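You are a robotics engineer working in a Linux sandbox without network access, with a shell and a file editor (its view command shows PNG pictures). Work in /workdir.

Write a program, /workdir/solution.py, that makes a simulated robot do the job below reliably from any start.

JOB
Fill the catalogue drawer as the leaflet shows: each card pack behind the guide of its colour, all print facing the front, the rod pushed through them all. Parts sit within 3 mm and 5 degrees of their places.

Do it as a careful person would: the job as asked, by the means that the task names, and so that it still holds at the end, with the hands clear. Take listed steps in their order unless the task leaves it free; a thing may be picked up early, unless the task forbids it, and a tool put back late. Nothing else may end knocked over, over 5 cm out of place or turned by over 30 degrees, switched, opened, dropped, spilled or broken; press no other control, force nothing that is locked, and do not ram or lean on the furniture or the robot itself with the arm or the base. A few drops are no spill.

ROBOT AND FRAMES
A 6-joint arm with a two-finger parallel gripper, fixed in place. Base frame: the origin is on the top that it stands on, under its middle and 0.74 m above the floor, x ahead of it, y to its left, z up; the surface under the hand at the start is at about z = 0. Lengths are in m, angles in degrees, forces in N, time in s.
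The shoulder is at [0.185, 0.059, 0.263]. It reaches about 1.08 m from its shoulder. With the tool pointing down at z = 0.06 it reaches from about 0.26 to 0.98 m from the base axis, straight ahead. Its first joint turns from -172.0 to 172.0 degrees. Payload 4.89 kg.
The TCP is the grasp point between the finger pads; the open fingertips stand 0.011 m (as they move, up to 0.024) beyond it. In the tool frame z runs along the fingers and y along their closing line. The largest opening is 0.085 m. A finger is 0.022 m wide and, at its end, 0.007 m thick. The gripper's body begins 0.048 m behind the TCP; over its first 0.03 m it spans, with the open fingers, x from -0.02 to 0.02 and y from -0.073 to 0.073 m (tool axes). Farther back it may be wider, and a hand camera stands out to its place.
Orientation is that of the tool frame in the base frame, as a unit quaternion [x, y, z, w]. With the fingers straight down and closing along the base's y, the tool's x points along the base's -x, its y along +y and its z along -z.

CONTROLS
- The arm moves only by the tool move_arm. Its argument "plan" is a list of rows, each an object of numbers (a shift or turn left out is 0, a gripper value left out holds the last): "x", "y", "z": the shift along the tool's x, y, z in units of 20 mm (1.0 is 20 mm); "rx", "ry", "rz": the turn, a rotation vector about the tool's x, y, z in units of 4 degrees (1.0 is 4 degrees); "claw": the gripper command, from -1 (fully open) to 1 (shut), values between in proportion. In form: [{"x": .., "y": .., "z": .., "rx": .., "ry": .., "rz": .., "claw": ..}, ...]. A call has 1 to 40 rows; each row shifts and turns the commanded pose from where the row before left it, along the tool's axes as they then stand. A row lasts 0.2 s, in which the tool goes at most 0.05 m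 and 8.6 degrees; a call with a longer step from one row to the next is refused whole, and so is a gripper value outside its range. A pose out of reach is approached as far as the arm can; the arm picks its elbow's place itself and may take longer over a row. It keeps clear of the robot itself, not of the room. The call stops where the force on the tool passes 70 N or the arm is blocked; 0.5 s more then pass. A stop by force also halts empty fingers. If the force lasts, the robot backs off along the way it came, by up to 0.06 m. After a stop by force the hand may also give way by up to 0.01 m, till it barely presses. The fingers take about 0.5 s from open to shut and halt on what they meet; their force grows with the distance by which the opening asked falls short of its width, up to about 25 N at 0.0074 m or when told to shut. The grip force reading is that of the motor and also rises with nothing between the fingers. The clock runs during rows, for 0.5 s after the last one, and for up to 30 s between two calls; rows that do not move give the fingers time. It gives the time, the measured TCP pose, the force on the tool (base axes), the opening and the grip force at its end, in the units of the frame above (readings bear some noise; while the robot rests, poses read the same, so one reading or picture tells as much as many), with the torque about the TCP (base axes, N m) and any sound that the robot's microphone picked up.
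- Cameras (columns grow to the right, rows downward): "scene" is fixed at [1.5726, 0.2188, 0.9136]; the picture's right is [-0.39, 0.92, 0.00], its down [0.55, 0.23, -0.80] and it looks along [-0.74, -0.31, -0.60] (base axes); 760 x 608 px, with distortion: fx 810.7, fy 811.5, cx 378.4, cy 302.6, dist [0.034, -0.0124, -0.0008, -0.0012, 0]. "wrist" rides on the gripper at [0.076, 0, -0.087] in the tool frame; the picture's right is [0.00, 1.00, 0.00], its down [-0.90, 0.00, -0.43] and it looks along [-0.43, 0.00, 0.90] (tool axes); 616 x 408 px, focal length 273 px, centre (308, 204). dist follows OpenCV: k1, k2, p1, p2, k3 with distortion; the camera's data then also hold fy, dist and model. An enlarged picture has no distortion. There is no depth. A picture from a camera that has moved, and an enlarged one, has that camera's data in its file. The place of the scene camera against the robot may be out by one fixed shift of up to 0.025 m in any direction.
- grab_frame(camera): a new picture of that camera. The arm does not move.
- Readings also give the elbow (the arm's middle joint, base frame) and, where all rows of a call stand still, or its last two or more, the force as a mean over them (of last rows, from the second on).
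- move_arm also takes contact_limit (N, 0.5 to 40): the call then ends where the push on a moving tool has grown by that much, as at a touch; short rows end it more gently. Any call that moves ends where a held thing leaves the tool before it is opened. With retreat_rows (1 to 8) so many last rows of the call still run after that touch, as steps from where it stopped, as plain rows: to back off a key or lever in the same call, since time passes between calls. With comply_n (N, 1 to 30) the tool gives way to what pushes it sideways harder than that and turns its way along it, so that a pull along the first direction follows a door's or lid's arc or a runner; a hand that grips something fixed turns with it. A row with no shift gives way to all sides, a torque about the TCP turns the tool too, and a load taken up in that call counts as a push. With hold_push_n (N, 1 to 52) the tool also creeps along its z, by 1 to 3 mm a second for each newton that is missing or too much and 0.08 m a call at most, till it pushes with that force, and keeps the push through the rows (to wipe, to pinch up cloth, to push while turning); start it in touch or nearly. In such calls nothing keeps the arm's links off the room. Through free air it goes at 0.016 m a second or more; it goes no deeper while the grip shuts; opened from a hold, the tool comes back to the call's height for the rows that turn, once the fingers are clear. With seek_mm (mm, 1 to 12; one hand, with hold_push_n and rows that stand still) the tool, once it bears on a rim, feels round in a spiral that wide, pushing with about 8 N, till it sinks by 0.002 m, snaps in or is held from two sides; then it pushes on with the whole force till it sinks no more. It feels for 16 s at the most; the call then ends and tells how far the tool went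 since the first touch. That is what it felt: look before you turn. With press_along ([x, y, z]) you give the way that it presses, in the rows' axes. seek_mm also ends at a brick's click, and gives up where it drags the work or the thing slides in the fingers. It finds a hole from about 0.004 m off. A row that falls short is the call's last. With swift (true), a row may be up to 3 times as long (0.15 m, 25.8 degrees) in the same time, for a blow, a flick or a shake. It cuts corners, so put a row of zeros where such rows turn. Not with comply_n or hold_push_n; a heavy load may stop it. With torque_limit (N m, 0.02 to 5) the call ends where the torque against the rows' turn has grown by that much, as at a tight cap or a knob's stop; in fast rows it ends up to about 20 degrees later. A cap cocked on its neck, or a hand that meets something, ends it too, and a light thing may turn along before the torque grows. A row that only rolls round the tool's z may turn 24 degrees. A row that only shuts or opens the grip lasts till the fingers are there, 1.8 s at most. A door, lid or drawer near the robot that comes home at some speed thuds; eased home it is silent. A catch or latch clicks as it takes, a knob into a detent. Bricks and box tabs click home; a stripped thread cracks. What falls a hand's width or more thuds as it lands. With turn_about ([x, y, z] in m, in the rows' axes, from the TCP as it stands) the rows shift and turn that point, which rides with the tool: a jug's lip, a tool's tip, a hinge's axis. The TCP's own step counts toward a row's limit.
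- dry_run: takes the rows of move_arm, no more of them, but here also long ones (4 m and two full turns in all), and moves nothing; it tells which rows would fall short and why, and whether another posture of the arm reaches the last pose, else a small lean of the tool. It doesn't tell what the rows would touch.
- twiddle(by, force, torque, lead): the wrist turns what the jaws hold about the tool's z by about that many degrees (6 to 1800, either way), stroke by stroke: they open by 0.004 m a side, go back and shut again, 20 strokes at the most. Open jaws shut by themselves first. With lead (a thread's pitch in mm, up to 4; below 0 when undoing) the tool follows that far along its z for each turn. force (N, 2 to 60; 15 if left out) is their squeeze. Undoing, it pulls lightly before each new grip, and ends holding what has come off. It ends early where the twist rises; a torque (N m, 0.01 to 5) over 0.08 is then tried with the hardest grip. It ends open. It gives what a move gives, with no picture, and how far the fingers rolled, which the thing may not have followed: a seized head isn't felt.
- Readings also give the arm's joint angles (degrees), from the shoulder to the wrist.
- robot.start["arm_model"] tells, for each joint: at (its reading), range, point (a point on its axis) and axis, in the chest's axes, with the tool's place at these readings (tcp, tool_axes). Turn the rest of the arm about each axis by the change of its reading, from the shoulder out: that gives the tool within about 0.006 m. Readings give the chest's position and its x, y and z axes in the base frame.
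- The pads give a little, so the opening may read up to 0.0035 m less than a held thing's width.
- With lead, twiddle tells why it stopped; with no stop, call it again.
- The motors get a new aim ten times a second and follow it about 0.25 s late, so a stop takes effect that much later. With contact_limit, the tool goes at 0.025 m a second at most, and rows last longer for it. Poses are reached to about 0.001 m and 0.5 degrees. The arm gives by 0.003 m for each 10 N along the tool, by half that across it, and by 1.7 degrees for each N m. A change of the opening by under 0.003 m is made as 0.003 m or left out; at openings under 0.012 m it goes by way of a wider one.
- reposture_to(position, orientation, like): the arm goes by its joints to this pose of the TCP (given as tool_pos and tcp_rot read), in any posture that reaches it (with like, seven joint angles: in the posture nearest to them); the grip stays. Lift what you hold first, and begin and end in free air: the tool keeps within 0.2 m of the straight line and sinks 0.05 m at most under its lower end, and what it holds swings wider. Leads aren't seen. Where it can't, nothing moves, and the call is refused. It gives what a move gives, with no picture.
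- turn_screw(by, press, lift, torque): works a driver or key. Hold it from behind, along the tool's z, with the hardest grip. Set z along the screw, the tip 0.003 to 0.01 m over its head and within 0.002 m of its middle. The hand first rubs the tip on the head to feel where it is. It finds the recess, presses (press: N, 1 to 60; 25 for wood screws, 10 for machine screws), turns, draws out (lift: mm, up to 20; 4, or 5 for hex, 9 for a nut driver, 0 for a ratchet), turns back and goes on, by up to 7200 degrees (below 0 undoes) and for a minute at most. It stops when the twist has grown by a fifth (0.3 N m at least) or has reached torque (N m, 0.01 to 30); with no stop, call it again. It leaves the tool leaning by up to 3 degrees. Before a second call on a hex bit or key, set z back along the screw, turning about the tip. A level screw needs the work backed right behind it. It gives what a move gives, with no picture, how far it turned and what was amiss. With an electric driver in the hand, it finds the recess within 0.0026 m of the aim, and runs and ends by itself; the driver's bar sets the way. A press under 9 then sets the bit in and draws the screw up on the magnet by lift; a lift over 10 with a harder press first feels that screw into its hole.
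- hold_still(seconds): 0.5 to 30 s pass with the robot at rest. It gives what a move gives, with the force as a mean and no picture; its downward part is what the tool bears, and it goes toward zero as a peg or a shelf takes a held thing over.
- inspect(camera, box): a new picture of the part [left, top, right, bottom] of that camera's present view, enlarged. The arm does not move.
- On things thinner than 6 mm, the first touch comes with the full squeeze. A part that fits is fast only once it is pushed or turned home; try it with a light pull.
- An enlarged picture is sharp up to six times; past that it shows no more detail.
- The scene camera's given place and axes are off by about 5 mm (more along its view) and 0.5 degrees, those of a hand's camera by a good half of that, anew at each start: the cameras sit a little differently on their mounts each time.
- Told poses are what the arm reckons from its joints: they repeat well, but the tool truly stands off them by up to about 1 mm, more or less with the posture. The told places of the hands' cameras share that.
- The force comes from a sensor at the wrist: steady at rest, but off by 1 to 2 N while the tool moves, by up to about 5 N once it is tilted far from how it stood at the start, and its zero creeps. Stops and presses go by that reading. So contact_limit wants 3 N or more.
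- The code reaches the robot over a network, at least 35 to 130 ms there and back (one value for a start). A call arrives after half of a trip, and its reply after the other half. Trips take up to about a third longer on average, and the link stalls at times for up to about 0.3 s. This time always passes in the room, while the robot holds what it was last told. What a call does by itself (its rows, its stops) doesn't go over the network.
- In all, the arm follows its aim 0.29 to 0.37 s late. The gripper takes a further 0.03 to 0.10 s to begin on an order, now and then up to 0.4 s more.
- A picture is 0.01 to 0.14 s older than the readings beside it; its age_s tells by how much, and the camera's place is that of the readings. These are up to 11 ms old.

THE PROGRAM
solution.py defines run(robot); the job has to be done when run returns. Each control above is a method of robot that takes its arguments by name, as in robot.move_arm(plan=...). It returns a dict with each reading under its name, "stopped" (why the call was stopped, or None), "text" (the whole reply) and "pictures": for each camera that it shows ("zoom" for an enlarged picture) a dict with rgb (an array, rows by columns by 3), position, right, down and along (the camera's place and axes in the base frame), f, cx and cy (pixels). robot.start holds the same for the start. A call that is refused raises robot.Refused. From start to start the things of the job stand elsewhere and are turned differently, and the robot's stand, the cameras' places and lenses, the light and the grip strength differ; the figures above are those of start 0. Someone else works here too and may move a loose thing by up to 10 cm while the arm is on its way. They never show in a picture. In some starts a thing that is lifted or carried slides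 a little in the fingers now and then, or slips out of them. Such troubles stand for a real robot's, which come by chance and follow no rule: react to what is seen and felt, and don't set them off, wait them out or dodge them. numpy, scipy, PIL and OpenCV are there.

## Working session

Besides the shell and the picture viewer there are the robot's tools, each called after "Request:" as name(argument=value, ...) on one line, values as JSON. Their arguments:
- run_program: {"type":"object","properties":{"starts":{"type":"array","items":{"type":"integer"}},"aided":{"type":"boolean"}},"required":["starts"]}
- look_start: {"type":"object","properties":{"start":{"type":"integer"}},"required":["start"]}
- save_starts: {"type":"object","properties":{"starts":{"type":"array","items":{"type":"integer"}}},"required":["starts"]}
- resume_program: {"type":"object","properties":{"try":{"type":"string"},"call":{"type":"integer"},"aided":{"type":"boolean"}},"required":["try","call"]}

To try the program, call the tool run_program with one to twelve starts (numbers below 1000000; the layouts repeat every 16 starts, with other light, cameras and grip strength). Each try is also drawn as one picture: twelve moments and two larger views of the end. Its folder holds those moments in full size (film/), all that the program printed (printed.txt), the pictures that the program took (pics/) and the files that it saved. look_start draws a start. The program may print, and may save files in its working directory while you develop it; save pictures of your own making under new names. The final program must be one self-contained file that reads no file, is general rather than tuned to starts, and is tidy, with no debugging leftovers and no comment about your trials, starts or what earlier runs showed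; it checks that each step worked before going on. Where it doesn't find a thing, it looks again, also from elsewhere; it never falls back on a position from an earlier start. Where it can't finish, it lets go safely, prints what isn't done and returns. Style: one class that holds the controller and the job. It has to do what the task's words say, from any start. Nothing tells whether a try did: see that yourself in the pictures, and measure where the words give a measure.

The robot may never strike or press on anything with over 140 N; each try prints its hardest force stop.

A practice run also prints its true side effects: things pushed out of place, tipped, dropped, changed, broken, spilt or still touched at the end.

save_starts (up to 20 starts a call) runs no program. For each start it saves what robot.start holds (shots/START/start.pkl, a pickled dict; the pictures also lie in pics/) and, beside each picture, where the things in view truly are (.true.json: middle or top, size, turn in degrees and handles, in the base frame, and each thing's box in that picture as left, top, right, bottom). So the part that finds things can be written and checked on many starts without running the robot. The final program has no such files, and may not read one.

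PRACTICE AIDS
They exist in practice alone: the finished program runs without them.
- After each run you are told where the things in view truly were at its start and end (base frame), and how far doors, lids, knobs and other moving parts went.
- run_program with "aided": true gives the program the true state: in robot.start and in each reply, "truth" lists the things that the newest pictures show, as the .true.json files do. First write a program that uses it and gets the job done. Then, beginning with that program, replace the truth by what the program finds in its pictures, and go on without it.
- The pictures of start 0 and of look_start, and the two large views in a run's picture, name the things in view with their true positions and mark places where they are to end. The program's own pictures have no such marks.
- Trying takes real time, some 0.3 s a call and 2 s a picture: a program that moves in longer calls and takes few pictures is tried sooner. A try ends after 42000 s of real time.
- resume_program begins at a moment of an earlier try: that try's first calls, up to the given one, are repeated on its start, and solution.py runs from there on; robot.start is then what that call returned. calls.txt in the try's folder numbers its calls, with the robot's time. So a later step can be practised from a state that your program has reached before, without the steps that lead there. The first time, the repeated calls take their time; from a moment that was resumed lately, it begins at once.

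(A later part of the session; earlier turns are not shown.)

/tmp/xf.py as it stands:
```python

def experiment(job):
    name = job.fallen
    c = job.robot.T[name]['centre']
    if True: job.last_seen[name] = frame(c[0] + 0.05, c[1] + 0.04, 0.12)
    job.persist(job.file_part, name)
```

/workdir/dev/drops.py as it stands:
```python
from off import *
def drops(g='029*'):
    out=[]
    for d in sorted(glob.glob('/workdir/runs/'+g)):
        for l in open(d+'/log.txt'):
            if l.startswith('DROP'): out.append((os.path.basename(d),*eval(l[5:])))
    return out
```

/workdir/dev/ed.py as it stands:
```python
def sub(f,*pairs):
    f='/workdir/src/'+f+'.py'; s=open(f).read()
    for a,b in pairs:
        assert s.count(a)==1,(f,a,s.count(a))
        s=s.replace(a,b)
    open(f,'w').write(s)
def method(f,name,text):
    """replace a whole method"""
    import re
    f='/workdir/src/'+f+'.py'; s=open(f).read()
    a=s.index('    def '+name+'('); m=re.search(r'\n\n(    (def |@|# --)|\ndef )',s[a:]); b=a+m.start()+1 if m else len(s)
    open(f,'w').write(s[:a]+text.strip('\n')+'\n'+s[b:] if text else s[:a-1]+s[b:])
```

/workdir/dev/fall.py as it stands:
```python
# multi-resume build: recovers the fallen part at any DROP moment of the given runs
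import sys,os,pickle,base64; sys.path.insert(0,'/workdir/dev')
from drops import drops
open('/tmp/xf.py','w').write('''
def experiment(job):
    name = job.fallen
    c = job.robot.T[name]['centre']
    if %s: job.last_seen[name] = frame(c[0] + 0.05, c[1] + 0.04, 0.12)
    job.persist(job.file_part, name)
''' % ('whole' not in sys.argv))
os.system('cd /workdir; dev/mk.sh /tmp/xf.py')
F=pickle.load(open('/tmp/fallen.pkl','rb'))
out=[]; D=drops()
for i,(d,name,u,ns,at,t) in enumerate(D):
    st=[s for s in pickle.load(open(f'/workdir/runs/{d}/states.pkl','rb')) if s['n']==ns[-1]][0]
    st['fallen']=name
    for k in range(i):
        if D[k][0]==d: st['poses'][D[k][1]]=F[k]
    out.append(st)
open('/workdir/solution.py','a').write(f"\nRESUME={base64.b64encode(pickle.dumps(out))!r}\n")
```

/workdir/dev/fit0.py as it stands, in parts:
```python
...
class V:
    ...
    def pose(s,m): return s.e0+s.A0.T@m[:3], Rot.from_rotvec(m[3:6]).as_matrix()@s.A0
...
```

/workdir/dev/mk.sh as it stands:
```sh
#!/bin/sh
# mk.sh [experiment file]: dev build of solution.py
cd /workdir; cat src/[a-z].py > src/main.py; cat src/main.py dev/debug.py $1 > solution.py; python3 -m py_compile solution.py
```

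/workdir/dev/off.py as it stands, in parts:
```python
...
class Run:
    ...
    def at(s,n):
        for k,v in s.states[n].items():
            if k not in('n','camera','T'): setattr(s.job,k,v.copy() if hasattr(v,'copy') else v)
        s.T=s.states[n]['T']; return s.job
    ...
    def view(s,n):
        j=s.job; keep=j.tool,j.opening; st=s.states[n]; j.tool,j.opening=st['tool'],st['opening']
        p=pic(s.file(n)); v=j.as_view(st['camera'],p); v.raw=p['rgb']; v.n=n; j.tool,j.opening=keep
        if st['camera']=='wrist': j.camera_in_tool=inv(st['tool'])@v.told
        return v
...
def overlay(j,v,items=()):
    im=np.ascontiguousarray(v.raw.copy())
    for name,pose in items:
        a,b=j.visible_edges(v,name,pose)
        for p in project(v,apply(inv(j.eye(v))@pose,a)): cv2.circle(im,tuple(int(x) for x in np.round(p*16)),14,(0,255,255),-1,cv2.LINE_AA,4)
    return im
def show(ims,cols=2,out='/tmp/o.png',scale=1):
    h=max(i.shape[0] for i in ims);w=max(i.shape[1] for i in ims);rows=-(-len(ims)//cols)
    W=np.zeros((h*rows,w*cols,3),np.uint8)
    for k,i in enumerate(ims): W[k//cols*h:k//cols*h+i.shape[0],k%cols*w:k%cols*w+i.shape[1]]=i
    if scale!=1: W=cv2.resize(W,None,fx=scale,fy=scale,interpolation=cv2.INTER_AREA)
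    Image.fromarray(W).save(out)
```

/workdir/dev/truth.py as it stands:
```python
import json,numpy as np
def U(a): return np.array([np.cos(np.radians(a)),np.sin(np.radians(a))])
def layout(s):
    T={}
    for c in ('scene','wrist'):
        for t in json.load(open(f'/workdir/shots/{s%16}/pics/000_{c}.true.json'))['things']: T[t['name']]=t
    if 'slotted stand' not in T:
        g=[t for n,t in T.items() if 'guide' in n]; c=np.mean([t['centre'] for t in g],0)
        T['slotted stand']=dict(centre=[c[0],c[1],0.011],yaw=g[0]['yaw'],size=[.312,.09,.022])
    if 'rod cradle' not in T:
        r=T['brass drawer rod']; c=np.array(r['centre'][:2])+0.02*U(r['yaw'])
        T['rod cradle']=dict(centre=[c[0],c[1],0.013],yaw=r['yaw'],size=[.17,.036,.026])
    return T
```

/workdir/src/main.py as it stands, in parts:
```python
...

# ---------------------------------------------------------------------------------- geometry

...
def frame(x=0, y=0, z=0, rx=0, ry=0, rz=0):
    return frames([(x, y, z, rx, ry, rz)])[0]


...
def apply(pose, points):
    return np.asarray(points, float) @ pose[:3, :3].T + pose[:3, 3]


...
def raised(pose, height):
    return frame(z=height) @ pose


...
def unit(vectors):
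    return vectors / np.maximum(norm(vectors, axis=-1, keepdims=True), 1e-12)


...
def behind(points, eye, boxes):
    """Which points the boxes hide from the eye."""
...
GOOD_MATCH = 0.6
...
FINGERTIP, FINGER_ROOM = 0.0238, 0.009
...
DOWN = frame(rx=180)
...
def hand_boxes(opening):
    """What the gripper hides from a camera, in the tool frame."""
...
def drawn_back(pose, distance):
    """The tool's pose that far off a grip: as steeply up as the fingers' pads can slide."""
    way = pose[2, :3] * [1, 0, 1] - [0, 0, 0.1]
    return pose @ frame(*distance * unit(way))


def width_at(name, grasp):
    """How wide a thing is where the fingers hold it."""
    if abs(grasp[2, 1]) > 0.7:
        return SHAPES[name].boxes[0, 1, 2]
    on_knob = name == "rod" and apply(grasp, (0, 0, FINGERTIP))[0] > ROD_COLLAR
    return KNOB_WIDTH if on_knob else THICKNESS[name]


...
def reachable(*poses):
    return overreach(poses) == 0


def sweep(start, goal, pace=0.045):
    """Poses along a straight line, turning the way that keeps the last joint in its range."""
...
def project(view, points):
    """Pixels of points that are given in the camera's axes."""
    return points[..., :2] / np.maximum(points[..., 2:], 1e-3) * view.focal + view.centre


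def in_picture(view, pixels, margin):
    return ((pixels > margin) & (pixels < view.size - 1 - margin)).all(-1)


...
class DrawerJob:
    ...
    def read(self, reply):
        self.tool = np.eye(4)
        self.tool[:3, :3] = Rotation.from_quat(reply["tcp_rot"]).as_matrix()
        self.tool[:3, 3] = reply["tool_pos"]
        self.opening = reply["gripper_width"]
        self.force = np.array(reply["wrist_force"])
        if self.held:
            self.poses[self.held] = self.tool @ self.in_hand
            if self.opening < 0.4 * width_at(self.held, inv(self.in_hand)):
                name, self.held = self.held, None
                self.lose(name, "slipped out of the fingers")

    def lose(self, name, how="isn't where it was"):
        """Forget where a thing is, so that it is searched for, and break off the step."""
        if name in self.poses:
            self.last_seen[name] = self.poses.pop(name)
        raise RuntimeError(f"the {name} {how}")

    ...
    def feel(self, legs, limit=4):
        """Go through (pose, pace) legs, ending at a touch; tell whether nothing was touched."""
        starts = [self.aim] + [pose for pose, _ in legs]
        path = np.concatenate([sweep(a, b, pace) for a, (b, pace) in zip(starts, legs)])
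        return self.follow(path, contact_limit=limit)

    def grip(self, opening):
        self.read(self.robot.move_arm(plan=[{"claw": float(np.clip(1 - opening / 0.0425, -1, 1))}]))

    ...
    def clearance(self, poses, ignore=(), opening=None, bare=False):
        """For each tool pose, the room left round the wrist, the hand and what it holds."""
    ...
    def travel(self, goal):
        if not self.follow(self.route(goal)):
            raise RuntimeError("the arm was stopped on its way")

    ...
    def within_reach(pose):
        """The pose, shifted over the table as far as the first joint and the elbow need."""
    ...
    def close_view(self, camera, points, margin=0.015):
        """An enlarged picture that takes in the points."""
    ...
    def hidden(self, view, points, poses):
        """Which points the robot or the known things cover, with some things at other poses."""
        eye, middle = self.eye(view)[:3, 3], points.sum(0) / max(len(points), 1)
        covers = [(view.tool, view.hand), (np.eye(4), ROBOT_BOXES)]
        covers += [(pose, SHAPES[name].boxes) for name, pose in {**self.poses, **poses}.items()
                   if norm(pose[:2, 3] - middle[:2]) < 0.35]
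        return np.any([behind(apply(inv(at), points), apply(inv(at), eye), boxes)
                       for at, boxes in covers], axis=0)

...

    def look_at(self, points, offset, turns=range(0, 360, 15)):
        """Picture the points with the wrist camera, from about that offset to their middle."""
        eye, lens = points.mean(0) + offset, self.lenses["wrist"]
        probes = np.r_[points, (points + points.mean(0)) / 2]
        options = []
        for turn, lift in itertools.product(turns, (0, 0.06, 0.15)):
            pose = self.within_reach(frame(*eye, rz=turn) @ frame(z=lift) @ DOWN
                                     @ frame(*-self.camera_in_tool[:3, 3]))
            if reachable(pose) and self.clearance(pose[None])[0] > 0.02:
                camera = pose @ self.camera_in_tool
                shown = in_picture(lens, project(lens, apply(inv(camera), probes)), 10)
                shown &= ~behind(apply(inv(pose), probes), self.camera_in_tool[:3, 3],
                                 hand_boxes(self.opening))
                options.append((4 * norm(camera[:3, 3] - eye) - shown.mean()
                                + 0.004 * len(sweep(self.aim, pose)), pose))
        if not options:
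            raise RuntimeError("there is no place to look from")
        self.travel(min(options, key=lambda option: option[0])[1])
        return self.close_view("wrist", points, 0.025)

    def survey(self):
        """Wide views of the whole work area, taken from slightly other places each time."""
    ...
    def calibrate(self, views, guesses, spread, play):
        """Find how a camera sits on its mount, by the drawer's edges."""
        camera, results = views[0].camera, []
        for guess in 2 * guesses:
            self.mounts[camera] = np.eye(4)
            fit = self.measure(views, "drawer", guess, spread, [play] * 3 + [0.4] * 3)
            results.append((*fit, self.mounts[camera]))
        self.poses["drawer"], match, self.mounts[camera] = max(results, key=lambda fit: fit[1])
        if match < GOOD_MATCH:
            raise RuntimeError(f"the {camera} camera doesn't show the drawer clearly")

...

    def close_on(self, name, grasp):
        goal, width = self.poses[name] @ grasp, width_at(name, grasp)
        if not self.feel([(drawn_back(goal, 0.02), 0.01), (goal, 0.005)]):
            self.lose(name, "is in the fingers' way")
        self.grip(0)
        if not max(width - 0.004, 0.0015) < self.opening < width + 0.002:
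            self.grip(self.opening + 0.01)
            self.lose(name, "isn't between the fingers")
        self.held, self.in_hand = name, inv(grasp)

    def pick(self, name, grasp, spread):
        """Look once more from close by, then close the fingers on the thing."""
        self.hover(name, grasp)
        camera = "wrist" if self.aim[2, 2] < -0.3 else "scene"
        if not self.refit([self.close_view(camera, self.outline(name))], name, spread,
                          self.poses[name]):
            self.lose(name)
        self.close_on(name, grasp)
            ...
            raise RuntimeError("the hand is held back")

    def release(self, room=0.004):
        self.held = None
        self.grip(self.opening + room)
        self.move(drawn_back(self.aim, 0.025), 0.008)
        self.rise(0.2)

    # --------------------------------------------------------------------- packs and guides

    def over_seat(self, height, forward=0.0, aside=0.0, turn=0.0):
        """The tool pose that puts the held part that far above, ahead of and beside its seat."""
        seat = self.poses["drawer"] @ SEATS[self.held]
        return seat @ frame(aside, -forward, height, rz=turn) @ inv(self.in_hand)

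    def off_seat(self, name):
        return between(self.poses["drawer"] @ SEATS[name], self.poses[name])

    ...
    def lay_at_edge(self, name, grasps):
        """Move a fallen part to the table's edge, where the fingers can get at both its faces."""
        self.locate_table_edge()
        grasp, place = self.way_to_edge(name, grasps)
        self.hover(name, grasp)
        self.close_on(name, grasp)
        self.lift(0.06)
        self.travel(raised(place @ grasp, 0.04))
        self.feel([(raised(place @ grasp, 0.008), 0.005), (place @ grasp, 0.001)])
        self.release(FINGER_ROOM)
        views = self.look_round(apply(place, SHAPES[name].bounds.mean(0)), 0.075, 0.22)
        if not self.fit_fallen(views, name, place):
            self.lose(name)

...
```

```bash
cd /workdir && cat > dev/b.sh <<'E'
#!/bin/sh
# brief log
for d in /workdir/runs/$1; do echo "== $d"; cat $d/printed.txt; grep -E "^[>!]|^search|^CLOSE|^HOLD|^SITS|^facing|stopped|^TRUE|Error|thud" $d/log.txt | grep -v "^> release\|^> fit_f" | cut -c1-${2:-170}; done
E
chmod +x dev/b.sh; dev/b.sh '03[12]*'
```

```text
== /workdir/runs/031_start74
Trying again: there is no place to look from.
Trying again: there is no place to look from.
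Trying again: there is no place to look from.
Trying again: there is no place to look from.
  raise RuntimeError("there is no place to look from")
RuntimeError: there is no place to look from

> file_part ['white guide'] (after call 0)
> take_part ['white guide'] (after call 0)
> locate_guides [] (after call 0)
> locate_fallen ['white guide'] (after call 4)
search_fallen white guide score 0.91 ERR [-0.3 -3.7  6.8] yaw 3.3 tilt 90 cpu 0.7
search_fallen white guide score 0.92 ERR [-1.   0.8  0.4] yaw 3.8 tilt 90 cpu 0.8
facing white guide ERR [-0.1 -0.4  0.2] yaw -0.0 tilt 90
> drag_clear ['white guide'] (after call 19)
  #22 t=264 move 35 {'contact_limit': 4} p=[ 168.8 -503.1   26.8] w=0.0 F=[-0.8, 0.2, 0.4] M=[-0.04, -0.11, 0.03] stopped in row 34: the force on the tool changed by as m
> locate_fallen ['white guide'] (after call 25)
search_fallen white guide score 0.92 ERR [-1.8  0.1  0.9] yaw -0.4 tilt 90 cpu 0.8
! locate_fallen: RuntimeError('there is no place to look from')
! drag_clear: RuntimeError('there is no place to look from')
! take_part: RuntimeError('there is no place to look from')
! file_part: RuntimeError('there is no place to look from')
> file_part ['white guide'] (after call 38)
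> take_part ['white guide'] (after call 38)
> locate_guides [] (after call 38)
> locate_fallen ['white guide'] (after call 42)
> survey [] (after call 43)
search_fallen white guide score 0.83 ERR [1.1 4.5 8.4] yaw 175.6 tilt 90 cpu 2.8
! locate_fallen: RuntimeError('there is no place to look from')
! take_part: RuntimeError('there is no place to look from')
! file_part: RuntimeError('there is no place to look from')
> file_part ['white guide'] (after call 59)
> take_part ['white guide'] (after call 59)
> locate_guides [] (after call 59)
> locate_fallen ['white guide'] (after call 63)
> survey [] (after call 64)
search_fallen white guide score 0.76 ERR [-2.2 11.5 22.6] yaw 10.2 tilt 90 cpu 3.2
! locate_fallen: RuntimeError('there is no place to look from')
! take_part: RuntimeError('there is no place to look from')
! file_part: RuntimeError('there is no place to look from')
> file_part ['white guide'] (after call 80)
> take_part ['white guide'] (after call 80)
> locate_guides [] (after call 80)
> locate_fallen ['white guide'] (after call 84)
> survey [] (after call 85)
search_fallen white guide score 0.82 ERR [-2.1  0.3  4.7] yaw -177.5 tilt 90 cpu 3.0
! locate_fallen: RuntimeError('there is no place to look from')
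! take_part: RuntimeError('there is no place to look from')
! file_part: RuntimeError('there is no place to look from')
> file_part ['white guide'] (after call 101)
> take_part ['white guide'] (after call 101)
> locate_guides [] (after call 101)
> locate_fallen ['white guide'] (after call 105)
> survey [] (after call 106)
search_fallen white guide score 0.84 ERR [-0.8  6.3 12.9] yaw 179.4 tilt 90 cpu 2.9
! locate_fallen: RuntimeError('there is no place to look from')
! take_part: RuntimeError('there is no place to look from')
! file_part: RuntimeError('there is no place to look from')
    raise RuntimeError("there is no place to look from")
RuntimeError: there is no place to look from
TRUE orange pack [ 0.4   1.34  0.   -0.12]
TRUE orange guide [ 0.85 -0.18 -0.5  -0.12]
== /workdir/runs/032_start66
Trying again: the table's edge isn't to be seen.
Trying again: the table's edge isn't to be seen.
Trying again: the table's edge isn't to be seen.
Trying again: the table's edge isn't to be seen.
e RuntimeError("the table's edge isn't to be seen")
RuntimeError: the table's edge isn't to be seen

> file_part ['yellow guide'] (after call 0)
> take_part ['yellow guide'] (after call 0)
> locate_guides [] (after call 0)
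> locate_fallen ['yellow guide'] (after call 4)
search_fallen yellow guide score 0.90 ERR [-0.7 -0.4  0.2] yaw 2.5 tilt 44 cpu 0.7
search_fallen yellow guide score 0.93 ERR [-1.9  0.   0.9] yaw -1.1 tilt 44 cpu 1.0
> lay_at_edge ['yellow guide'] (after call 19)
> locate_table_edge [] (after call 19)
! locate_table_edge: RuntimeError("the table's edge isn't to be seen")
! lay_at_edge: RuntimeError("the table's edge isn't to be seen")
! take_part: RuntimeError("the table's edge isn't to be seen")
! file_part: RuntimeError("the table's edge isn't to be seen")
> file_part ['yellow guide'] (after call 24)
> take_part ['yellow guide'] (after call 24)
> locate_fallen ['yellow guide'] (after call 24)
search_fallen yellow guide score 0.92 ERR [-2.4 -2.2  1. ] yaw -2.8 tilt 44 cpu 0.7
search_fallen yellow guide score 0.93 ERR [-2.5 -0.9 -2.7] yaw -1.5 tilt 44 cpu 1.0
> lay_at_edge ['yellow guide'] (after call 39)
> locate_table_edge [] (after call 39)
! locate_table_edge: RuntimeError("the table's edge isn't to be seen")
! lay_at_edge: RuntimeError("the table's edge isn't to be seen")
! take_part: RuntimeError("the table's edge isn't to be seen")
! file_part: RuntimeError("the table's edge isn't to be seen")
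> file_part ['yellow guide'] (after call 44)
> take_part ['yellow guide'] (after call 44)
> locate_fallen ['yellow guide'] (after call 44)
search_fallen yellow guide score 0.92 ERR [ 0.8 -0.4  2. ] yaw 0.3 tilt 44 cpu 0.7
search_fallen yellow guide score 0.93 ERR [-3.5 -1.  -2.2] yaw -3.0 tilt 44 cpu 1.0
> lay_at_edge ['yellow guide'] (after call 59)
> locate_table_edge [] (after call 59)
! locate_table_edge: RuntimeError("the table's edge isn't to be seen")
! lay_at_edge: RuntimeError("the table's edge isn't to be seen")
! take_part: RuntimeError("the table's edge isn't to be seen")
! file_part: RuntimeError("the table's edge isn't to be seen")
> file_part ['yellow guide'] (after call 64)
> take_part ['yellow guide'] (after call 64)
> locate_fallen ['yellow guide'] (after call 64)
search_fallen yellow guide score 0.92 ERR [-2.6 -1.3  0.5] yaw -2.7 tilt 44 cpu 0.7
search_fallen yellow guide score 0.93 ERR [1.8 0.1 0.4] yaw 1.1 tilt 44 cpu 1.0
> lay_at_edge ['yellow guide'] (after call 79)
> locate_table_edge [] (after call 79)
! locate_table_edge: RuntimeError("the table's edge isn't to be seen")
! lay_at_edge: RuntimeError("the table's edge isn't to be seen")
! take_part: RuntimeError("the table's edge isn't to be seen")
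! file_part: RuntimeError("the table's edge isn't to be seen")
> file_part ['yellow guide'] (after call 84)
> take_part ['yellow guide'] (after call 84)
> locate_fallen ['yellow guide'] (after call 84)
search_fallen yellow guide score 0.92 ERR [-0.5 -0.5  0.6] yaw -0.3 tilt 44 cpu 0.7
search_fallen yellow guide score 0.93 ERR [-1.6 -1.1 -1.1] yaw -3.6 tilt 44 cpu 1.0
> lay_at_edge ['yellow guide'] (after call 99)
> locate_table_edge [] (after call 99)
! locate_table_edge: RuntimeError("the table's edge isn't to be seen")
! lay_at_edge: RuntimeError("the table's edge isn't to be seen")
! take_part: RuntimeError("the table's edge isn't to be seen")
! file_part: RuntimeError("the table's edge isn't to be seen")
    raise RuntimeError("the table's edge isn't to be seen")
RuntimeError: the table's edge isn't to be seen
TRUE blue pack [ 0.16  0.07 -0.   -0.1 ]
TRUE yellow pack [-0.52 -1.05 -0.   -0.1 ]
TRUE orange guide [ 0.81 -0.27 -0.5  -0.1 ]
TRUE blue guide [-0.68 -0.52 -0.5  -0.1 ]
```

```bash
cd /workdir && grep "measure table" runs/032*/log.txt | head -7; cat > /tmp/a.py <<'E'
import sys; sys.path.insert(0,'/workdir/dev')
from off import *
ims=[]
for d,ns in (('030*',(17,19)),('032*',(22,24))):
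    r=Run(d); j=r.at(ns[1]); print(sorted(r.states)[:20]); print(j.table)
    for n in ns: ims.append(overlay(j,r.view(n),[('table',j.table)]))
show(ims)
E
python3 /tmp/a.py
```

```text
measure table pics [21, 23] match 0.33 moved [-0.2  -0.37  0.    0.    0.   -2.1 ]  cpu 0.1
measure table pics [21, 23] match 0.33 moved [ -0.03 -20.3    0.     0.     0.    -2.12]  cpu 0.1
measure table pics [21, 23] match 0.28 moved [-0.09  2.23  0.    0.    0.   -0.9 ]  cpu 0.1
measure table pics [21, 23] match 0.52 moved [-0.   19.87  0.    0.    0.   -0.03]  cpu 0.1
measure table pics [21, 23] match 0.53 moved [-0.   -0.13  0.    0.    0.   -0.03]  cpu 0.1
measure table pics [21, 23] match 0.53 moved [  0.   -21.45   0.     0.     0.    -0.18]  cpu 0.1
measure table pics [21, 23] match 0.53 moved [  0.   -40.13   0.     0.     0.    -0.03]  cpu 0.1
[3, 5, 7, 8, 10, 12, 14, 15, 17, 19, 32, 34, 36, 37, 40, 46, 47, 48, 53, 54]
[[-1.   -0.    0.    0.49]
 [ 0.   -1.    0.   -0.57]
 [ 0.    0.    1.    0.  ]
 [ 0.    0.    0.    1.  ]]Traceback (most recent call last):
  File "/tmp/a.py", line 5, in <module>
    r=Run(d); j=r.at(ns[1]); print(sorted(r.states)[:20]); print(j.table)
                ~~~~^^^^^^^
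  File "/workdir/dev/off.py", line 30, in at
    for k,v in s.states[n].items():
               ~~~~~~~~^^^
KeyError: 24
```

View /tmp/o.png

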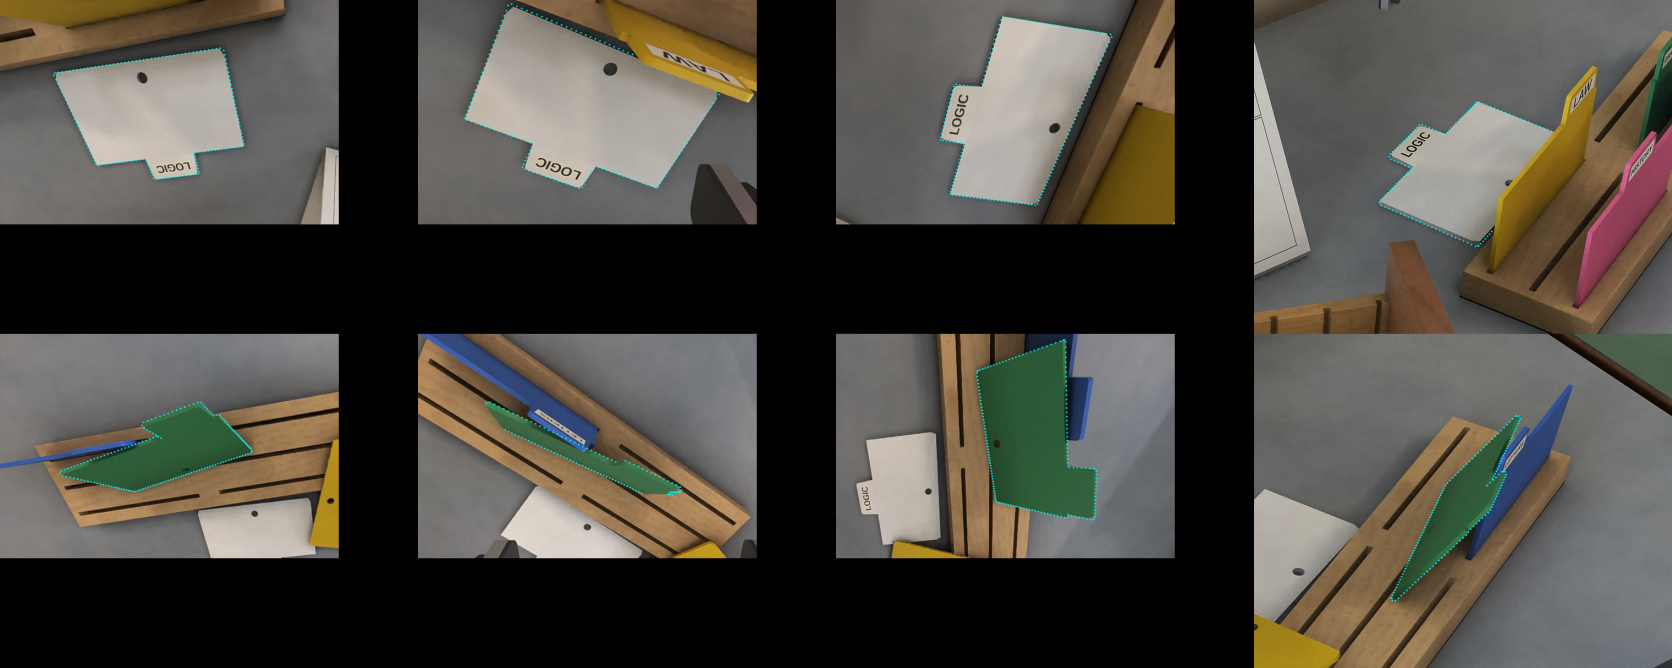

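```bash
cd /workdir && sed -i 's/(22,24)/(21,23)/; s/\[(.table.,j.table)\]/[("table",j.table@frame(y=.022))]/' /tmp/a.py && python3 /tmp/a.py >/dev/null
```

```text
(no output)
```

View /tmp/o.png

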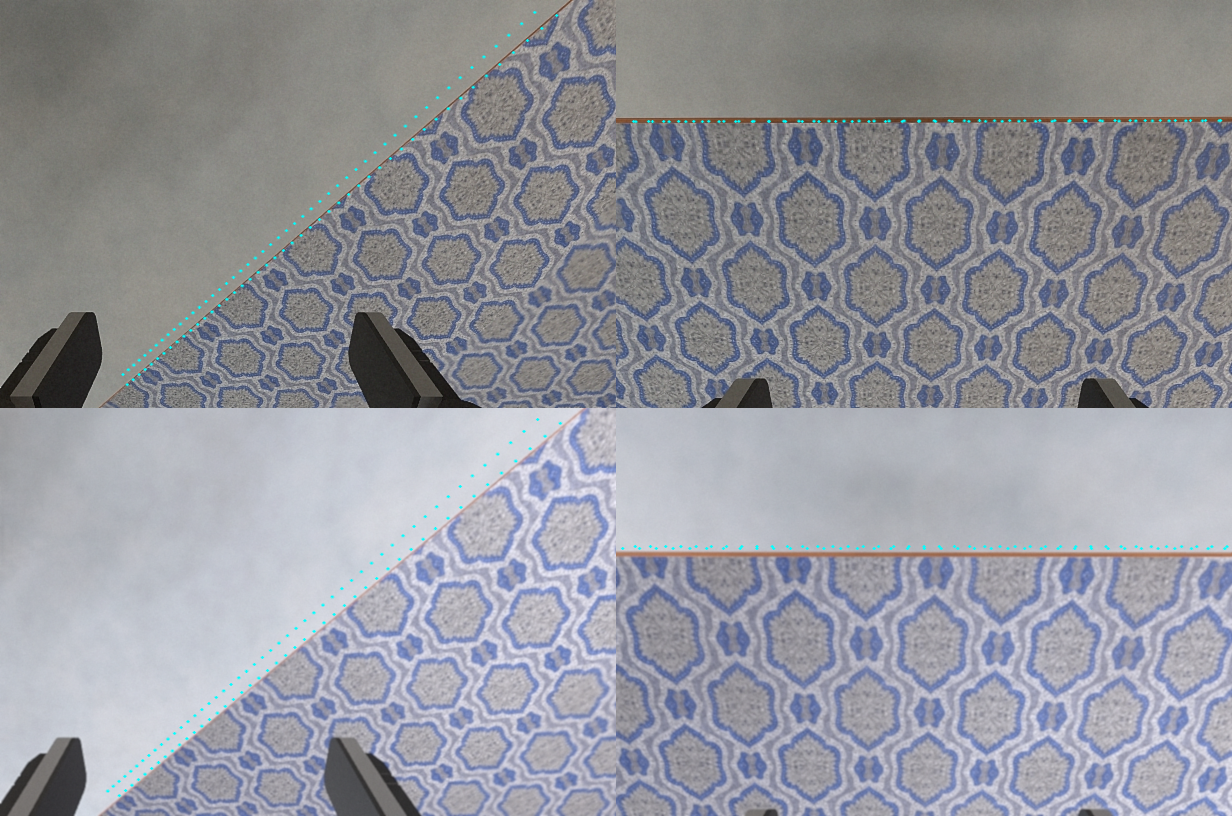

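```bash
cd /workdir && cat > /tmp/e.py <<'E'
import sys; sys.path.insert(0,'/workdir/dev')
from ed import *
sub('a',('''                   if norm(pose[:2, 3] - middle[:2]) < 0.35]''','''                   if name in poses or norm(pose[:2, 3] - middle[:2]) < 0.35]'''))
sub('d',('''        if match < GOOD_MATCH:
            raise RuntimeError("the table's''','''        if match < 0.75:
            raise RuntimeError("the table's'''))
method('b','look_at','''
    def look_at(self, points, offset, turns=range(0, 360, 15)):
        """Picture the points with the wrist camera, from about that offset to their middle."""
        def cost(pose):
            camera = pose @ self.camera_in_tool
            shown = in_picture(lens, project(lens, apply(inv(camera), probes)), 10)
            shown &= ~behind(apply(inv(pose), probes), mount, hand_boxes(self.opening))
            return 4 * norm(camera[:3, 3] - eye) - shown.mean() + 0.004 * len(sweep(self.aim, pose))

        eye, lens, mount = points.mean(0) + offset, self.lenses["wrist"], self.camera_in_tool[:3, 3]
        probes = np.r_[points, (points + points.mean(0)) / 2]
        for x, y in np.outer([0, 0.06, 0.12, 0.2], unit(self.middle - eye[:2])):
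            poses = [self.within_reach(frame(*eye + [x, y, z], rz=turn) @ DOWN @ frame(*-mount))
                     for turn in turns for z in (0, 0.06, 0.15)]
            poses = [pose for pose, gap in zip(poses, self.clearance(np.array(poses)))
                     if gap > 0.02 and reachable(pose)]
            if poses:
                self.travel(min(poses, key=cost))
                return self.close_view("wrist", points, 0.025)
        raise RuntimeError("there is no place to look from")
''')
E
python3 /tmp/e.py; python3 dev/fall.py
```

```text
(no output)
```

Request:
resume_program(try="029_start74", call=135, aided=true)

```text
start 74: the program ran to its end; ended at 730 s after 226 calls; force stops 1, the hardest at 70 N; side effects: none; picture: runs/033_start74/film.png
truly, at the start (base frame, m): catalogue drawer middle [0.447, -0.366, 0.044], turned 159.0 degrees; green card pack middle [0.674, -0.348, 0.038], turned 177.0 degrees; green guide board middle [0.024, -0.471, 0.053], turned -156.0 degrees; pink card pack middle [0.834, -0.147, 0.038], turned -178.0 degrees; pink guide board middle [0.158, -0.378, 0.053], turned -156.0 degrees; yellow card pack middle [0.681, -0.433, 0.038], turned -40.0 degrees; yellow guide board middle [0.182, -0.433, 0.053], turned -156.0 degrees; blue card pack middle [0.82, -0.531, 0.038], turned -164.0 degrees; blue guide board middle [0.012, -0.443, 0.053], turned -156.0 degrees; white card pack middle [0.649, -0.185, 0.038], turned 159.0 degrees; white guide board middle [0.036, -0.498, 0.053], turned -156.0 degrees; orange card pack middle [0.819, -0.442, 0.038], turned -156.0 degrees; orange guide board middle [0.17, -0.405, 0.053], turned -156.0 degrees; brass drawer rod middle [0.3, -0.128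, 0.022], turned 162.0 degrees; leaflet middle [0.525, -0.597, 0.133], turned 180.0 degrees; slotted stand middle [0.097, -0.438, 0.011], turned -156.0 degrees
truly, at the end (base frame, m): catalogue drawer middle [0.447, -0.366, 0.044], turned 159.0 degrees; green card pack middle [0.674, -0.348, 0.038], turned 177.0 degrees; green guide board middle [0.024, -0.471, 0.053], turned -156.0 degrees; pink card pack middle [0.834, -0.147, 0.038], turned -178.0 degrees; pink guide board middle [0.158, -0.378, 0.053], turned -156.0 degrees; yellow card pack middle [0.681, -0.433, 0.038], turned -40.0 degrees; yellow guide board middle [0.182, -0.433, 0.053], turned -156.0 degrees; blue card pack middle [0.82, -0.531, 0.038], turned -164.0 degrees; blue guide board middle [0.012, -0.443, 0.053], turned -156.0 degrees; white card pack middle [0.65, -0.184, 0.038], turned 160.0 degrees; white guide board middle [0.487, -0.382, 0.054], turned -111.0 degrees; orange card pack middle [0.535, -0.4, 0.044], turned -111.0 degrees; orange guide board middle [0.518, -0.394, 0.054], turned -111.0 degrees; brass drawer rod middle [0.3, -0.128, 0.022], turned 162.0 degrees; leaflet middle [0.525, -0.597, 0.133], turned 180.0 degrees; rod cradle middle [0.281, -0.121, 0.013], turned 162.0 degrees
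Trying again: the white guide isn't between the fingers.
Trying again: the white guide isn't between the fingers.
Trying again: the white guide isn't between the fingers.
Trying again: the white guide isn't between the fingers.
```

Request:
resume_program(try="029_start66", call=225, aided=true)

```text
start 66: the program ran to its end; ended at 494 s after 69 calls; force stops 0; side effects: none; picture: runs/034_start66/film.png
truly, at the start (base frame, m): catalogue drawer middle [0.462, -0.297, 0.044], turned 176.0 degrees; green card pack middle [0.677, -0.296, 0.038], turned 165.0 degrees; green guide board middle [0.081, -0.295, 0.053], turned 178.0 degrees; pink card pack middle [0.85, -0.113, 0.038], turned 58.0 degrees; pink guide board middle [0.242, -0.272, 0.053], turned 178.0 degrees; yellow card pack middle [0.667, -0.383, 0.038], turned 178.0 degrees; yellow guide board middle [0.239, -0.332, 0.053], turned 178.0 degrees; blue card pack middle [0.927, -0.363, 0.038], turned 170.0 degrees; blue guide board middle [0.082, -0.265, 0.053], turned 178.0 degrees; white card pack middle [0.681, -0.103, 0.038], turned 162.0 degrees; white guide board middle [0.079, -0.325, 0.053], turned 178.0 degrees; orange card pack middle [0.755, -0.204, 0.038], turned -176.0 degrees; orange guide board middle [0.24, -0.302, 0.053], turned 178.0 degrees; brass drawer rod middle [0.329, -0.045, 0.022], turned -156.0 degrees; leaflet middle [0.621, -0.535, 0.133], turned -175.0 degrees; slotted stand middle [0.16, -0.299, 0.011], turned 178.0 degrees
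truly, at the end (base frame, m): catalogue drawer middle [0.462, -0.297, 0.044], turned 176.0 degrees; green card pack middle [0.677, -0.296, 0.038], turned 165.0 degrees; green guide board middle [0.081, -0.295, 0.053], turned 178.0 degrees; pink card pack middle [0.85, -0.113, 0.038], turned 58.0 degrees; pink guide board middle [0.242, -0.269, 0.053], turned 178.0 degrees; yellow card pack middle [0.455, -0.296, 0.044], turned -94.0 degrees; yellow guide board middle [0.439, -0.296, 0.054], turned -94.0 degrees; blue card pack middle [0.489, -0.299, 0.044], turned -94.0 degrees; blue guide board middle [0.472, -0.297, 0.054], turned -94.0 degrees; white card pack middle [0.68, -0.103, 0.038], turned 161.0 degrees; white guide board middle [0.081, -0.325, 0.053], turned 178.0 degrees; orange card pack middle [0.756, -0.204, 0.038], turned -176.0 degrees; orange guide board middle [0.538, -0.303, 0.054], turned -94.0 degrees; brass drawer rod middle [0.329, -0.045, 0.022], turned -156.0 degrees; leaflet middle [0.621, -0.535, 0.133], turned -175.0 degrees; slotted stand middle [0.16, -0.299, 0.011], turned 178.0 degrees
```

```bash
cd /workdir && sed -i 's/cat $d\/printed.txt; //; s/| cut -c1-${2:-170}/| cut -c1-${3:-170} | head -${2:-45}/' dev/b.sh; dev/b.sh '03[34]*'
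```

```text
== /workdir/runs/033_start74
> file_part ['white guide'] (after call 0)
> take_part ['white guide'] (after call 0)
> locate_guides [] (after call 0)
> locate_fallen ['white guide'] (after call 4)
search_fallen white guide score 0.89 ERR [-0.8  0.1  6.5] yaw -179.6 tilt 90 cpu 1.1
search_fallen white guide score 0.92 ERR [-0.6 -3.2  0.9] yaw 178.1 tilt 90 cpu 1.1
facing white guide ERR [-0.  -0.5  0.2] yaw 0.0 tilt 90
> drag_clear ['white guide'] (after call 19)
  #22 t=266 move 35 {'contact_limit': 4} p=[ 168.9 -503.5   26.8] w=0.0 F=[0.5, -0.8, 1.3] M=[0.09, 0.07, 0.01] stopped in row 35: the force on the tool changed by as muc
> locate_fallen ['white guide'] (after call 25)
search_fallen white guide score 0.92 ERR [-5.   2.1  0.9] yaw 177.4 tilt 90 cpu 1.0
search_fallen white guide score 0.93 ERR [-2.   2.6  1.6] yaw 175.5 tilt 90 cpu 1.2
facing white guide ERR [-0.2 -0.6  0.3] yaw -0.2 tilt 90
> lay_at_edge ['white guide'] (after call 40)
> locate_table_edge [] (after call 40)
CLOSE white guide [-35.    11.51  38.  ] along [ 0.  1. -0.] dir -1.0
  #48 t=326 move 1  p=[ 223.7 -536.3   22.2] w=54.1 F=[-1.0, 0.4, 6.4] M=[0.24, 0.0, 0.02] stopped in row 1: the force on the tool passed its limit at 70 N (the readings 
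! lay_at_edge: RuntimeError("the white guide isn't between the fingers")
! take_part: RuntimeError("the white guide isn't between the fingers")
! file_part: RuntimeError("the white guide isn't between the fingers")
> file_part ['white guide'] (after call 50)
> take_part ['white guide'] (after call 50)
> locate_guides [] (after call 50)
> locate_fallen ['white guide'] (after call 54)
search_fallen white guide score 0.85 ERR [ 0.5 -4.8  2.8] yaw 173.2 tilt 90 cpu 1.0
search_fallen white guide score 0.86 ERR [ 0.2 -4.3  2.6] yaw -1.0 tilt 90 cpu 1.1
facing white guide ERR [-0.4 -0.8  0.2] yaw -0.4 tilt 90
> drag_clear ['white guide'] (after call 69)
> locate_fallen ['white guide'] (after call 75)
search_fallen white guide score 0.91 ERR [-1.4  0.3 -0.1] yaw 3.3 tilt 90 cpu 1.1
search_fallen white guide score 0.93 ERR [-0.9  1.   2.3] yaw 2.8 tilt 90 cpu 1.1
facing white guide ERR [-0.2 -0.4  0.2] yaw -0.4 tilt 90
> lay_at_edge ['white guide'] (after call 90)
> locate_table_edge [] (after call 90)
CLOSE white guide [-35.    11.51  38.  ] along [ 0.  1. -0.] dir -1.0
! lay_at_edge: RuntimeError("the white guide isn't between the fingers")
! take_part: RuntimeError("the white guide isn't between the fingers")
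! file_part: RuntimeError("the white guide isn't between the fingers")
> file_part ['white guide'] (after call 100)
> take_part ['white guide'] (after call 100)
> locate_guides [] (after call 100)
> locate_fallen ['white guide'] (after call 104)
search_fallen white guide score 0.92 ERR [0.6 1.6 0.2] yaw 177.6 tilt 90 cpu 1.1
search_fallen white guide score 0.92 ERR [2.1 3.7 2.7] yaw 179.4 tilt 90 cpu 1.2
facing white guide ERR [ 0.3 -0.2  0.4] yaw -0.2 tilt 90
== /workdir/runs/034_start66
> file_part ['yellow guide'] (after call 0)
> take_part ['yellow guide'] (after call 0)
> locate_guides [] (after call 0)
> locate_fallen ['yellow guide'] (after call 4)
search_fallen yellow guide score 0.92 ERR [-0.9 -2.2 -2.2] yaw -2.4 tilt 44 cpu 0.7
search_fallen yellow guide score 0.93 ERR [-2.3 -0.4  1.8] yaw -0.9 tilt 44 cpu 1.0
> lay_at_edge ['yellow guide'] (after call 19)
> locate_table_edge [] (after call 19)
CLOSE yellow guide [-21.   -14.91  38.  ] along [ 0. -1. -0.] dir 1.0
  #31 t=423 move 17 {'contact_limit': 4} p=[458.1 128.1  14.5] w=76.0 F=[-0.3, 0.0, 1.4] M=[0.0, -0.02, 0.01] stopped in row 13: the force on the tool changed by as much 
> pick ['yellow guide'] (after call 41)
CLOSE yellow guide [42.5  0.  80. ] along [ 0. -0. -1.] dir 1.0
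HOLD yellow guide tool in part [  42.19    0.14 -102.95   -0.04    0.07   -0.02] vs seat [  0.92  -0.75 120.56   0.2   -0.25  -0.01]
> lower_guide [] (after call 53)
HOLD yellow guide tool in part [  42.4     0.15 -102.18    0.12    0.09   -0.15] vs seat [ 0.34 -0.82 51.68 -0.04 -0.18 -0.13]
> enter_grooves [np.float64(0.0005063332532284507)] (after call 57)
HOLD yellow guide tool in part [  42.42    0.45 -102.33   -0.17    0.09   -0.08] vs seat [ 0.89 -0.34 40.31  0.32 -0.09  0.02]
SITS yellow guide True [ 0.56 -0.01  0.08 -0.09 -0.05  0.01]
TRUE blue pack [ 0.16  0.07 -0.   -0.09]
TRUE yellow pack [-0.52 -1.05 -0.   -0.09]
TRUE orange guide [ 0.81 -0.27 -0.5  -0.09]
TRUE blue guide [-0.68 -0.52 -0.5  -0.09]
TRUE yellow guide [ 0.57 -0.51 -0.5  -0.09]
```

```bash
cd /workdir && grep -A4 "^CLOSE" runs/033*/log.txt | cut -c1-330; grep -A6 "^CLOSE" runs/034*/log.txt | cut -c1-200; grep -A5 "> drag_clear" runs/033*/log.txt | cut -c1-200
```

```text
CLOSE white guide [-35.    11.51  38.  ] along [ 0.  1. -0.] dir -1.0
  #47 t=326 move 7 {'contact_limit': 4} p=[ 223.1 -534.1   14.6] w=85.1 F=[-0.7, 0.1, 0.8] M=[0.01, -0.1, 0.01]   
  #48 t=326 move 1  p=[ 223.7 -536.3   22.2] w=54.1 F=[-1.0, 0.4, 6.4] M=[0.24, 0.0, 0.02] stopped in row 1: the force on the tool passed its limit at 70 N (the readings are from after the stop); the commanded pose is now the measured one  
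  #49 t=328 move 1  p=[ 223.8 -536.1   22.1] w=63.9 F=[-0.1, -0.4, 0.2] M=[0.07, -0.04, 0.0]   
! lay_at_edge: RuntimeError("the white guide isn't between the fingers")
--
CLOSE white guide [-35.    11.51  38.  ] along [ 0.  1. -0.] dir -1.0
  #97 t=444 move 8 {'contact_limit': 4} p=[ 222.9 -529.1   15.1] w=85.1 F=[0.5, 0.2, 0.8] M=[-0.02, 0.06, 0.03]   
  #98 t=446 move 1  p=[ 222.6 -530.8   26.1] w=0.0 F=[-2.1, 5.0, 29.4] M=[0.18, 0.0, 0.0]   
  #99 t=448 move 1  p=[ 222.7 -530.5   27.3] w=9.9 F=[0.3, -0.3, 1.7] M=[0.04, 0.02, 0.01]   
! lay_at_edge: RuntimeError("the white guide isn't between the fingers")
--
CLOSE white guide [-35.    11.51  38.  ] along [ 0.  1. -0.] dir -1.0
  #126 t=513 move 9 {'contact_limit': 4} p=[ 228.6 -541.9   15.1] w=85.1 F=[0.4, 0.4, 0.5] M=[-0.05, 0.05, 0.03]   
  #127 t=515 move 1  p=[ 229.4 -544.6   26.4] w=0.0 F=[2.2, 0.3, 25.0] M=[0.01, 0.05, 0.0]   
  #128 t=517 move 1  p=[ 229.3 -544.6   27.1] w=9.9 F=[0.9, 1.0, 1.5] M=[-0.05, 0.09, 0.01]   
! lay_at_edge: RuntimeError("the white guide isn't between the fingers")
--
CLOSE white guide [-35.    11.51  38.  ] along [ 0.  1. -0.] dir -1.0
  #155 t=581 move 8 {'contact_limit': 4} p=[ 215.2 -520.7   15. ] w=84.9 F=[1.0, 0.1, 1.0] M=[-0.01, 0.14, 0.02]   
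  #156 t=584 move 1  p=[ 215.3 -521.8   26.4] w=0.0 F=[1.0, 5.2, 27.5] M=[0.13, 0.07, 0.01]   
  #157 t=586 move 1  p=[ 215.2 -521.8   27. ] w=9.9 F=[0.3, 1.6, 1.4] M=[-0.15, 0.0, 0.01]   
! lay_at_edge: RuntimeError("the white guide isn't between the fingers")
--
CLOSE white guide [-35.    11.51  38.  ] along [ 0.  1. -0.] dir -1.0
  #184 t=649 move 9 {'contact_limit': 4} p=[ 206.7 -510.1   14.4] w=85.1 F=[1.2, -0.4, 1.3] M=[0.07, 0.16, 0.02]   
  #185 t=650 move 1  p=[ 206.9 -510.3   15. ] w=75.9 F=[0.1, 0.7, 3.4] M=[0.04, 0.06, -0.02]   
  #186 t=652 move 5  p=[ 206.7 -509.9   39.3] w=75.9 F=[0.1, 0.5, 0.1] M=[-0.05, 0.01, -0.02]   
  #187 t=654 move 3  p=[ 206.7 -510.    74. ] w=75.9 F=[0.0, -0.3, -0.4] M=[0.05, -0.02, -0.01]   
--
CLOSE white guide [ 0.  0. 80.] along [-0.09 -0.   -1.  ] dir 1.0
  #203 t=693 move 9 {'contact_limit': 4} p=[482.4 144.3   2.3] w=12.0 F=[-0.9, 1.5, -1.9] M=[0.02, 0.03, 0.19]   
  #204 t=694 move 1  p=[481.8 143.6   2.4] w=2.8 F=[-0.5, 1.9, -0.6] M=[0.0, -0.06, 0.18]   
  #205 t=696 move 5  p=[482.4 144.3  27. ] w=2.8 F=[-1.1, 0.4, -2.1] M=[0.06, 0.0, 0.17]   
  #206 t=698 move 7  p=[482.1 144.  128.4] w=2.8 F=[-0.2, 0.5, -2.1] M=[0.06, 0.01, 0.06]   
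CLOSE yellow guide [-21.   -14.91  38.  ] along [ 0. -1. -0.] dir 1.0
  #26 t=409 move 8 {'contact_limit': 4} p=[ 293.4 -299.    74.8] w=85.3 F=[-1.6, -2.2, -1.2] M=[0.33, -0.15, -0.13]   
  #27 t=410 move 1  p=[ 293.4 -299.1   74.9] w=76.0 F=[-1.5, -2.2, -1.4] M=[0.36, -0.15, -0.11]   
  #28 t=412 move 5  p=[ 293.3 -298.9   99.6] w=76.0 F=[-1.7, -1.8, -2.6] M=[0.4, -0.15, -0.15]   
  #29 t=413 move 3  p=[ 293.3 -298.9  135. ] w=76.0 F=[-1.4, -1.6, -2.3] M=[0.34, -0.11, -0.11]   
  #30 t=419 move 20  p=[458.  128.3  49.5] w=76.0 F=[-0.4, -0.6, 0.1] M=[0.08, -0.07, 0.01]   
  #31 t=423 move 17 {'contact_limit': 4} p=[458.1 128.1  14.5] w=76.0 F=[-0.3, 0.0, 1.4] M=[0.0, -0.02, 0.01] stopped in row 13: the force on the tool changed by as much as was asked; the commanded po
--
CLOSE yellow guide [42.5  0.  80. ] along [ 0. -0. -1.] dir 1.0
  #45 t=450 move 8 {'contact_limit': 4} p=[394.8 193.4   1.5] w=12.5 F=[0.1, 0.5, -0.9] M=[-0.1, 0.08, -0.06]   
  #46 t=452 move 1  p=[394.8 193.4   1.5] w=3.2 F=[0.1, 0.4, -0.8] M=[-0.11, 0.03, -0.07]   
  #47 t=453 move 5  p=[394.9 193.4  26.3] w=2.9 F=[0.5, 0.0, -1.5] M=[-0.11, 0.08, -0.11]   
  #48 t=455 move 7  p=[394.6 193.  127.4] w=2.9 F=[0.3, 0.1, -1.6] M=[-0.15, 0.09, -0.09]   
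  #49 t=466 move 40  p=[ 409.2 -317.   223.9] w=2.9 F=[-1.1, 0.2, -0.3] M=[-0.04, -0.15, -0.01]   
  #50 t=467 move 3  p=[ 435.  -337.9  230.2] w=2.9 F=[-0.7, 0.5, -0.3] M=[-0.09, -0.07, -0.01]   
> drag_clear ['white guide'] (after call 19)
  #20 t=255 move 1  p=[ 235.1 -579.1  145.2] w=0.0 F=[0.2, 0.2, -0.4] M=[-0.03, 0.03, 0.01]   
  #21 t=259 move 18  p=[ 168.9 -503.3   77.6] w=0.0 F=[-0.1, 0.5, -0.2] M=[-0.06, -0.03, 0.02]   
  #22 t=266 move 35 {'contact_limit': 4} p=[ 168.9 -503.5   26.8] w=0.0 F=[0.5, -0.8, 1.3] M=[0.09, 0.07, 0.01] stopped in row 35: the force on the tool changed by as much as was asked; the commanded 
  #23 t=273 move 29 {'hold_push_n': 5} p=[ 197.6 -551.4   26.7] w=0.0 F=[-0.2, -0.2, 3.1] M=[0.11, 0.07, 0.02]   
  #24 t=275 move 5  p=[ 196.4 -551.7   50.3] w=0.0 F=[0.2, -0.2, -0.4] M=[0.03, 0.03, 0.0]   
--
> drag_clear ['white guide'] (after call 69)
  #70 t=372 move 1  p=[ 237.  -575.4  143.4] w=0.0 F=[-0.3, 0.1, 0.1] M=[-0.03, -0.05, 0.01]   
  #71 t=375 move 13  p=[ 169.6 -499.    80.3] w=0.0 F=[0.2, -0.3, 0.0] M=[0.03, 0.02, 0.03]   
  #72 t=383 move 35 {'contact_limit': 4} p=[ 169.2 -498.7   26.8] w=0.0 F=[-0.2, 0.1, -0.2] M=[-0.03, -0.02, 0.01]   
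  #73 t=390 move 29 {'hold_push_n': 5} p=[ 197.5 -547.3   26.7] w=0.0 F=[-1.5, 1.6, 3.7] M=[-0.03, -0.07, -0.01]   
  #74 t=391 move 5  p=[ 197.6 -547.2   50.5] w=0.0 F=[-0.3, 0.3, -0.1] M=[-0.05, -0.06, -0.01]   
```

```bash
cd /workdir && cat > /tmp/e.py <<'E'
import sys; sys.path.insert(0,'/workdir/dev')
from ed import *
method('c','close_on','''
    def close_on(self, name, grasp):
        goal, width = self.poses[name] @ grasp, width_at(name, grasp)
        if not self.feel([(drawn_back(goal, 0.02), 0.01), (goal, 0.005)]):
            self.lose(name, "is in the fingers' way")
        if by_edges(grasp):
            # The fingertips have to touch what the part lies on, and go deeper as they close.
            self.grip(width + 0.005)
            self.feel([(goal @ frame(z=0.004), 0.0005)], 3)
            self.grip(width - 0.009)
        else:
            self.grip(0)
        if not max(width - 0.004, 0.0015) < self.opening < width + 0.002:
            self.grip(self.opening + 0.01)
            self.lose(name, "isn't between the fingers")
        self.held, self.in_hand = name, inv(self.aim) @ self.poses[name]
''')
sub('a',('''def width_at(name, grasp):
    """How wide a thing is where the fingers hold it."""
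    if abs(grasp[2, 1]) > 0.7:
''','''def by_edges(grasp):
    return abs(grasp[2, 1]) > 0.7


def width_at(name, grasp):
    """How wide a thing is where the fingers hold it."""
    if by_edges(grasp):
'''),('''            if self.opening < 0.4 * width_at(self.held, inv(self.in_hand)):
''','''            width = width_at(self.held, inv(self.in_hand))
            if self.opening < max(0.4 * width, width - 0.007):
'''))
sub('d',('''        self.travel(raised(place @ grasp, 0.04))
        self.feel([(raised(place @ grasp, 0.008), 0.005), (place @ grasp, 0.001)])
        self.release(FINGER_ROOM)
''','''        self.set_down(place)
'''))
sub('c',('''    # ----------------------------------''' '''----------------------------------- packs and guides
''','''    def set_down(self, place):
        goal = place @ inv(self.in_hand)
        self.travel(raised(goal, 0.04))
        self.feel([(raised(goal, 0.008), 0.005), (raised(goal, -0.002), 0.001)])
        self.release(FINGER_ROOM)

    # --------------------------------------------------------------------- packs and guides
'''))
E
python3 /tmp/e.py; python3 dev/fall.py
```

```text
(no output)
```

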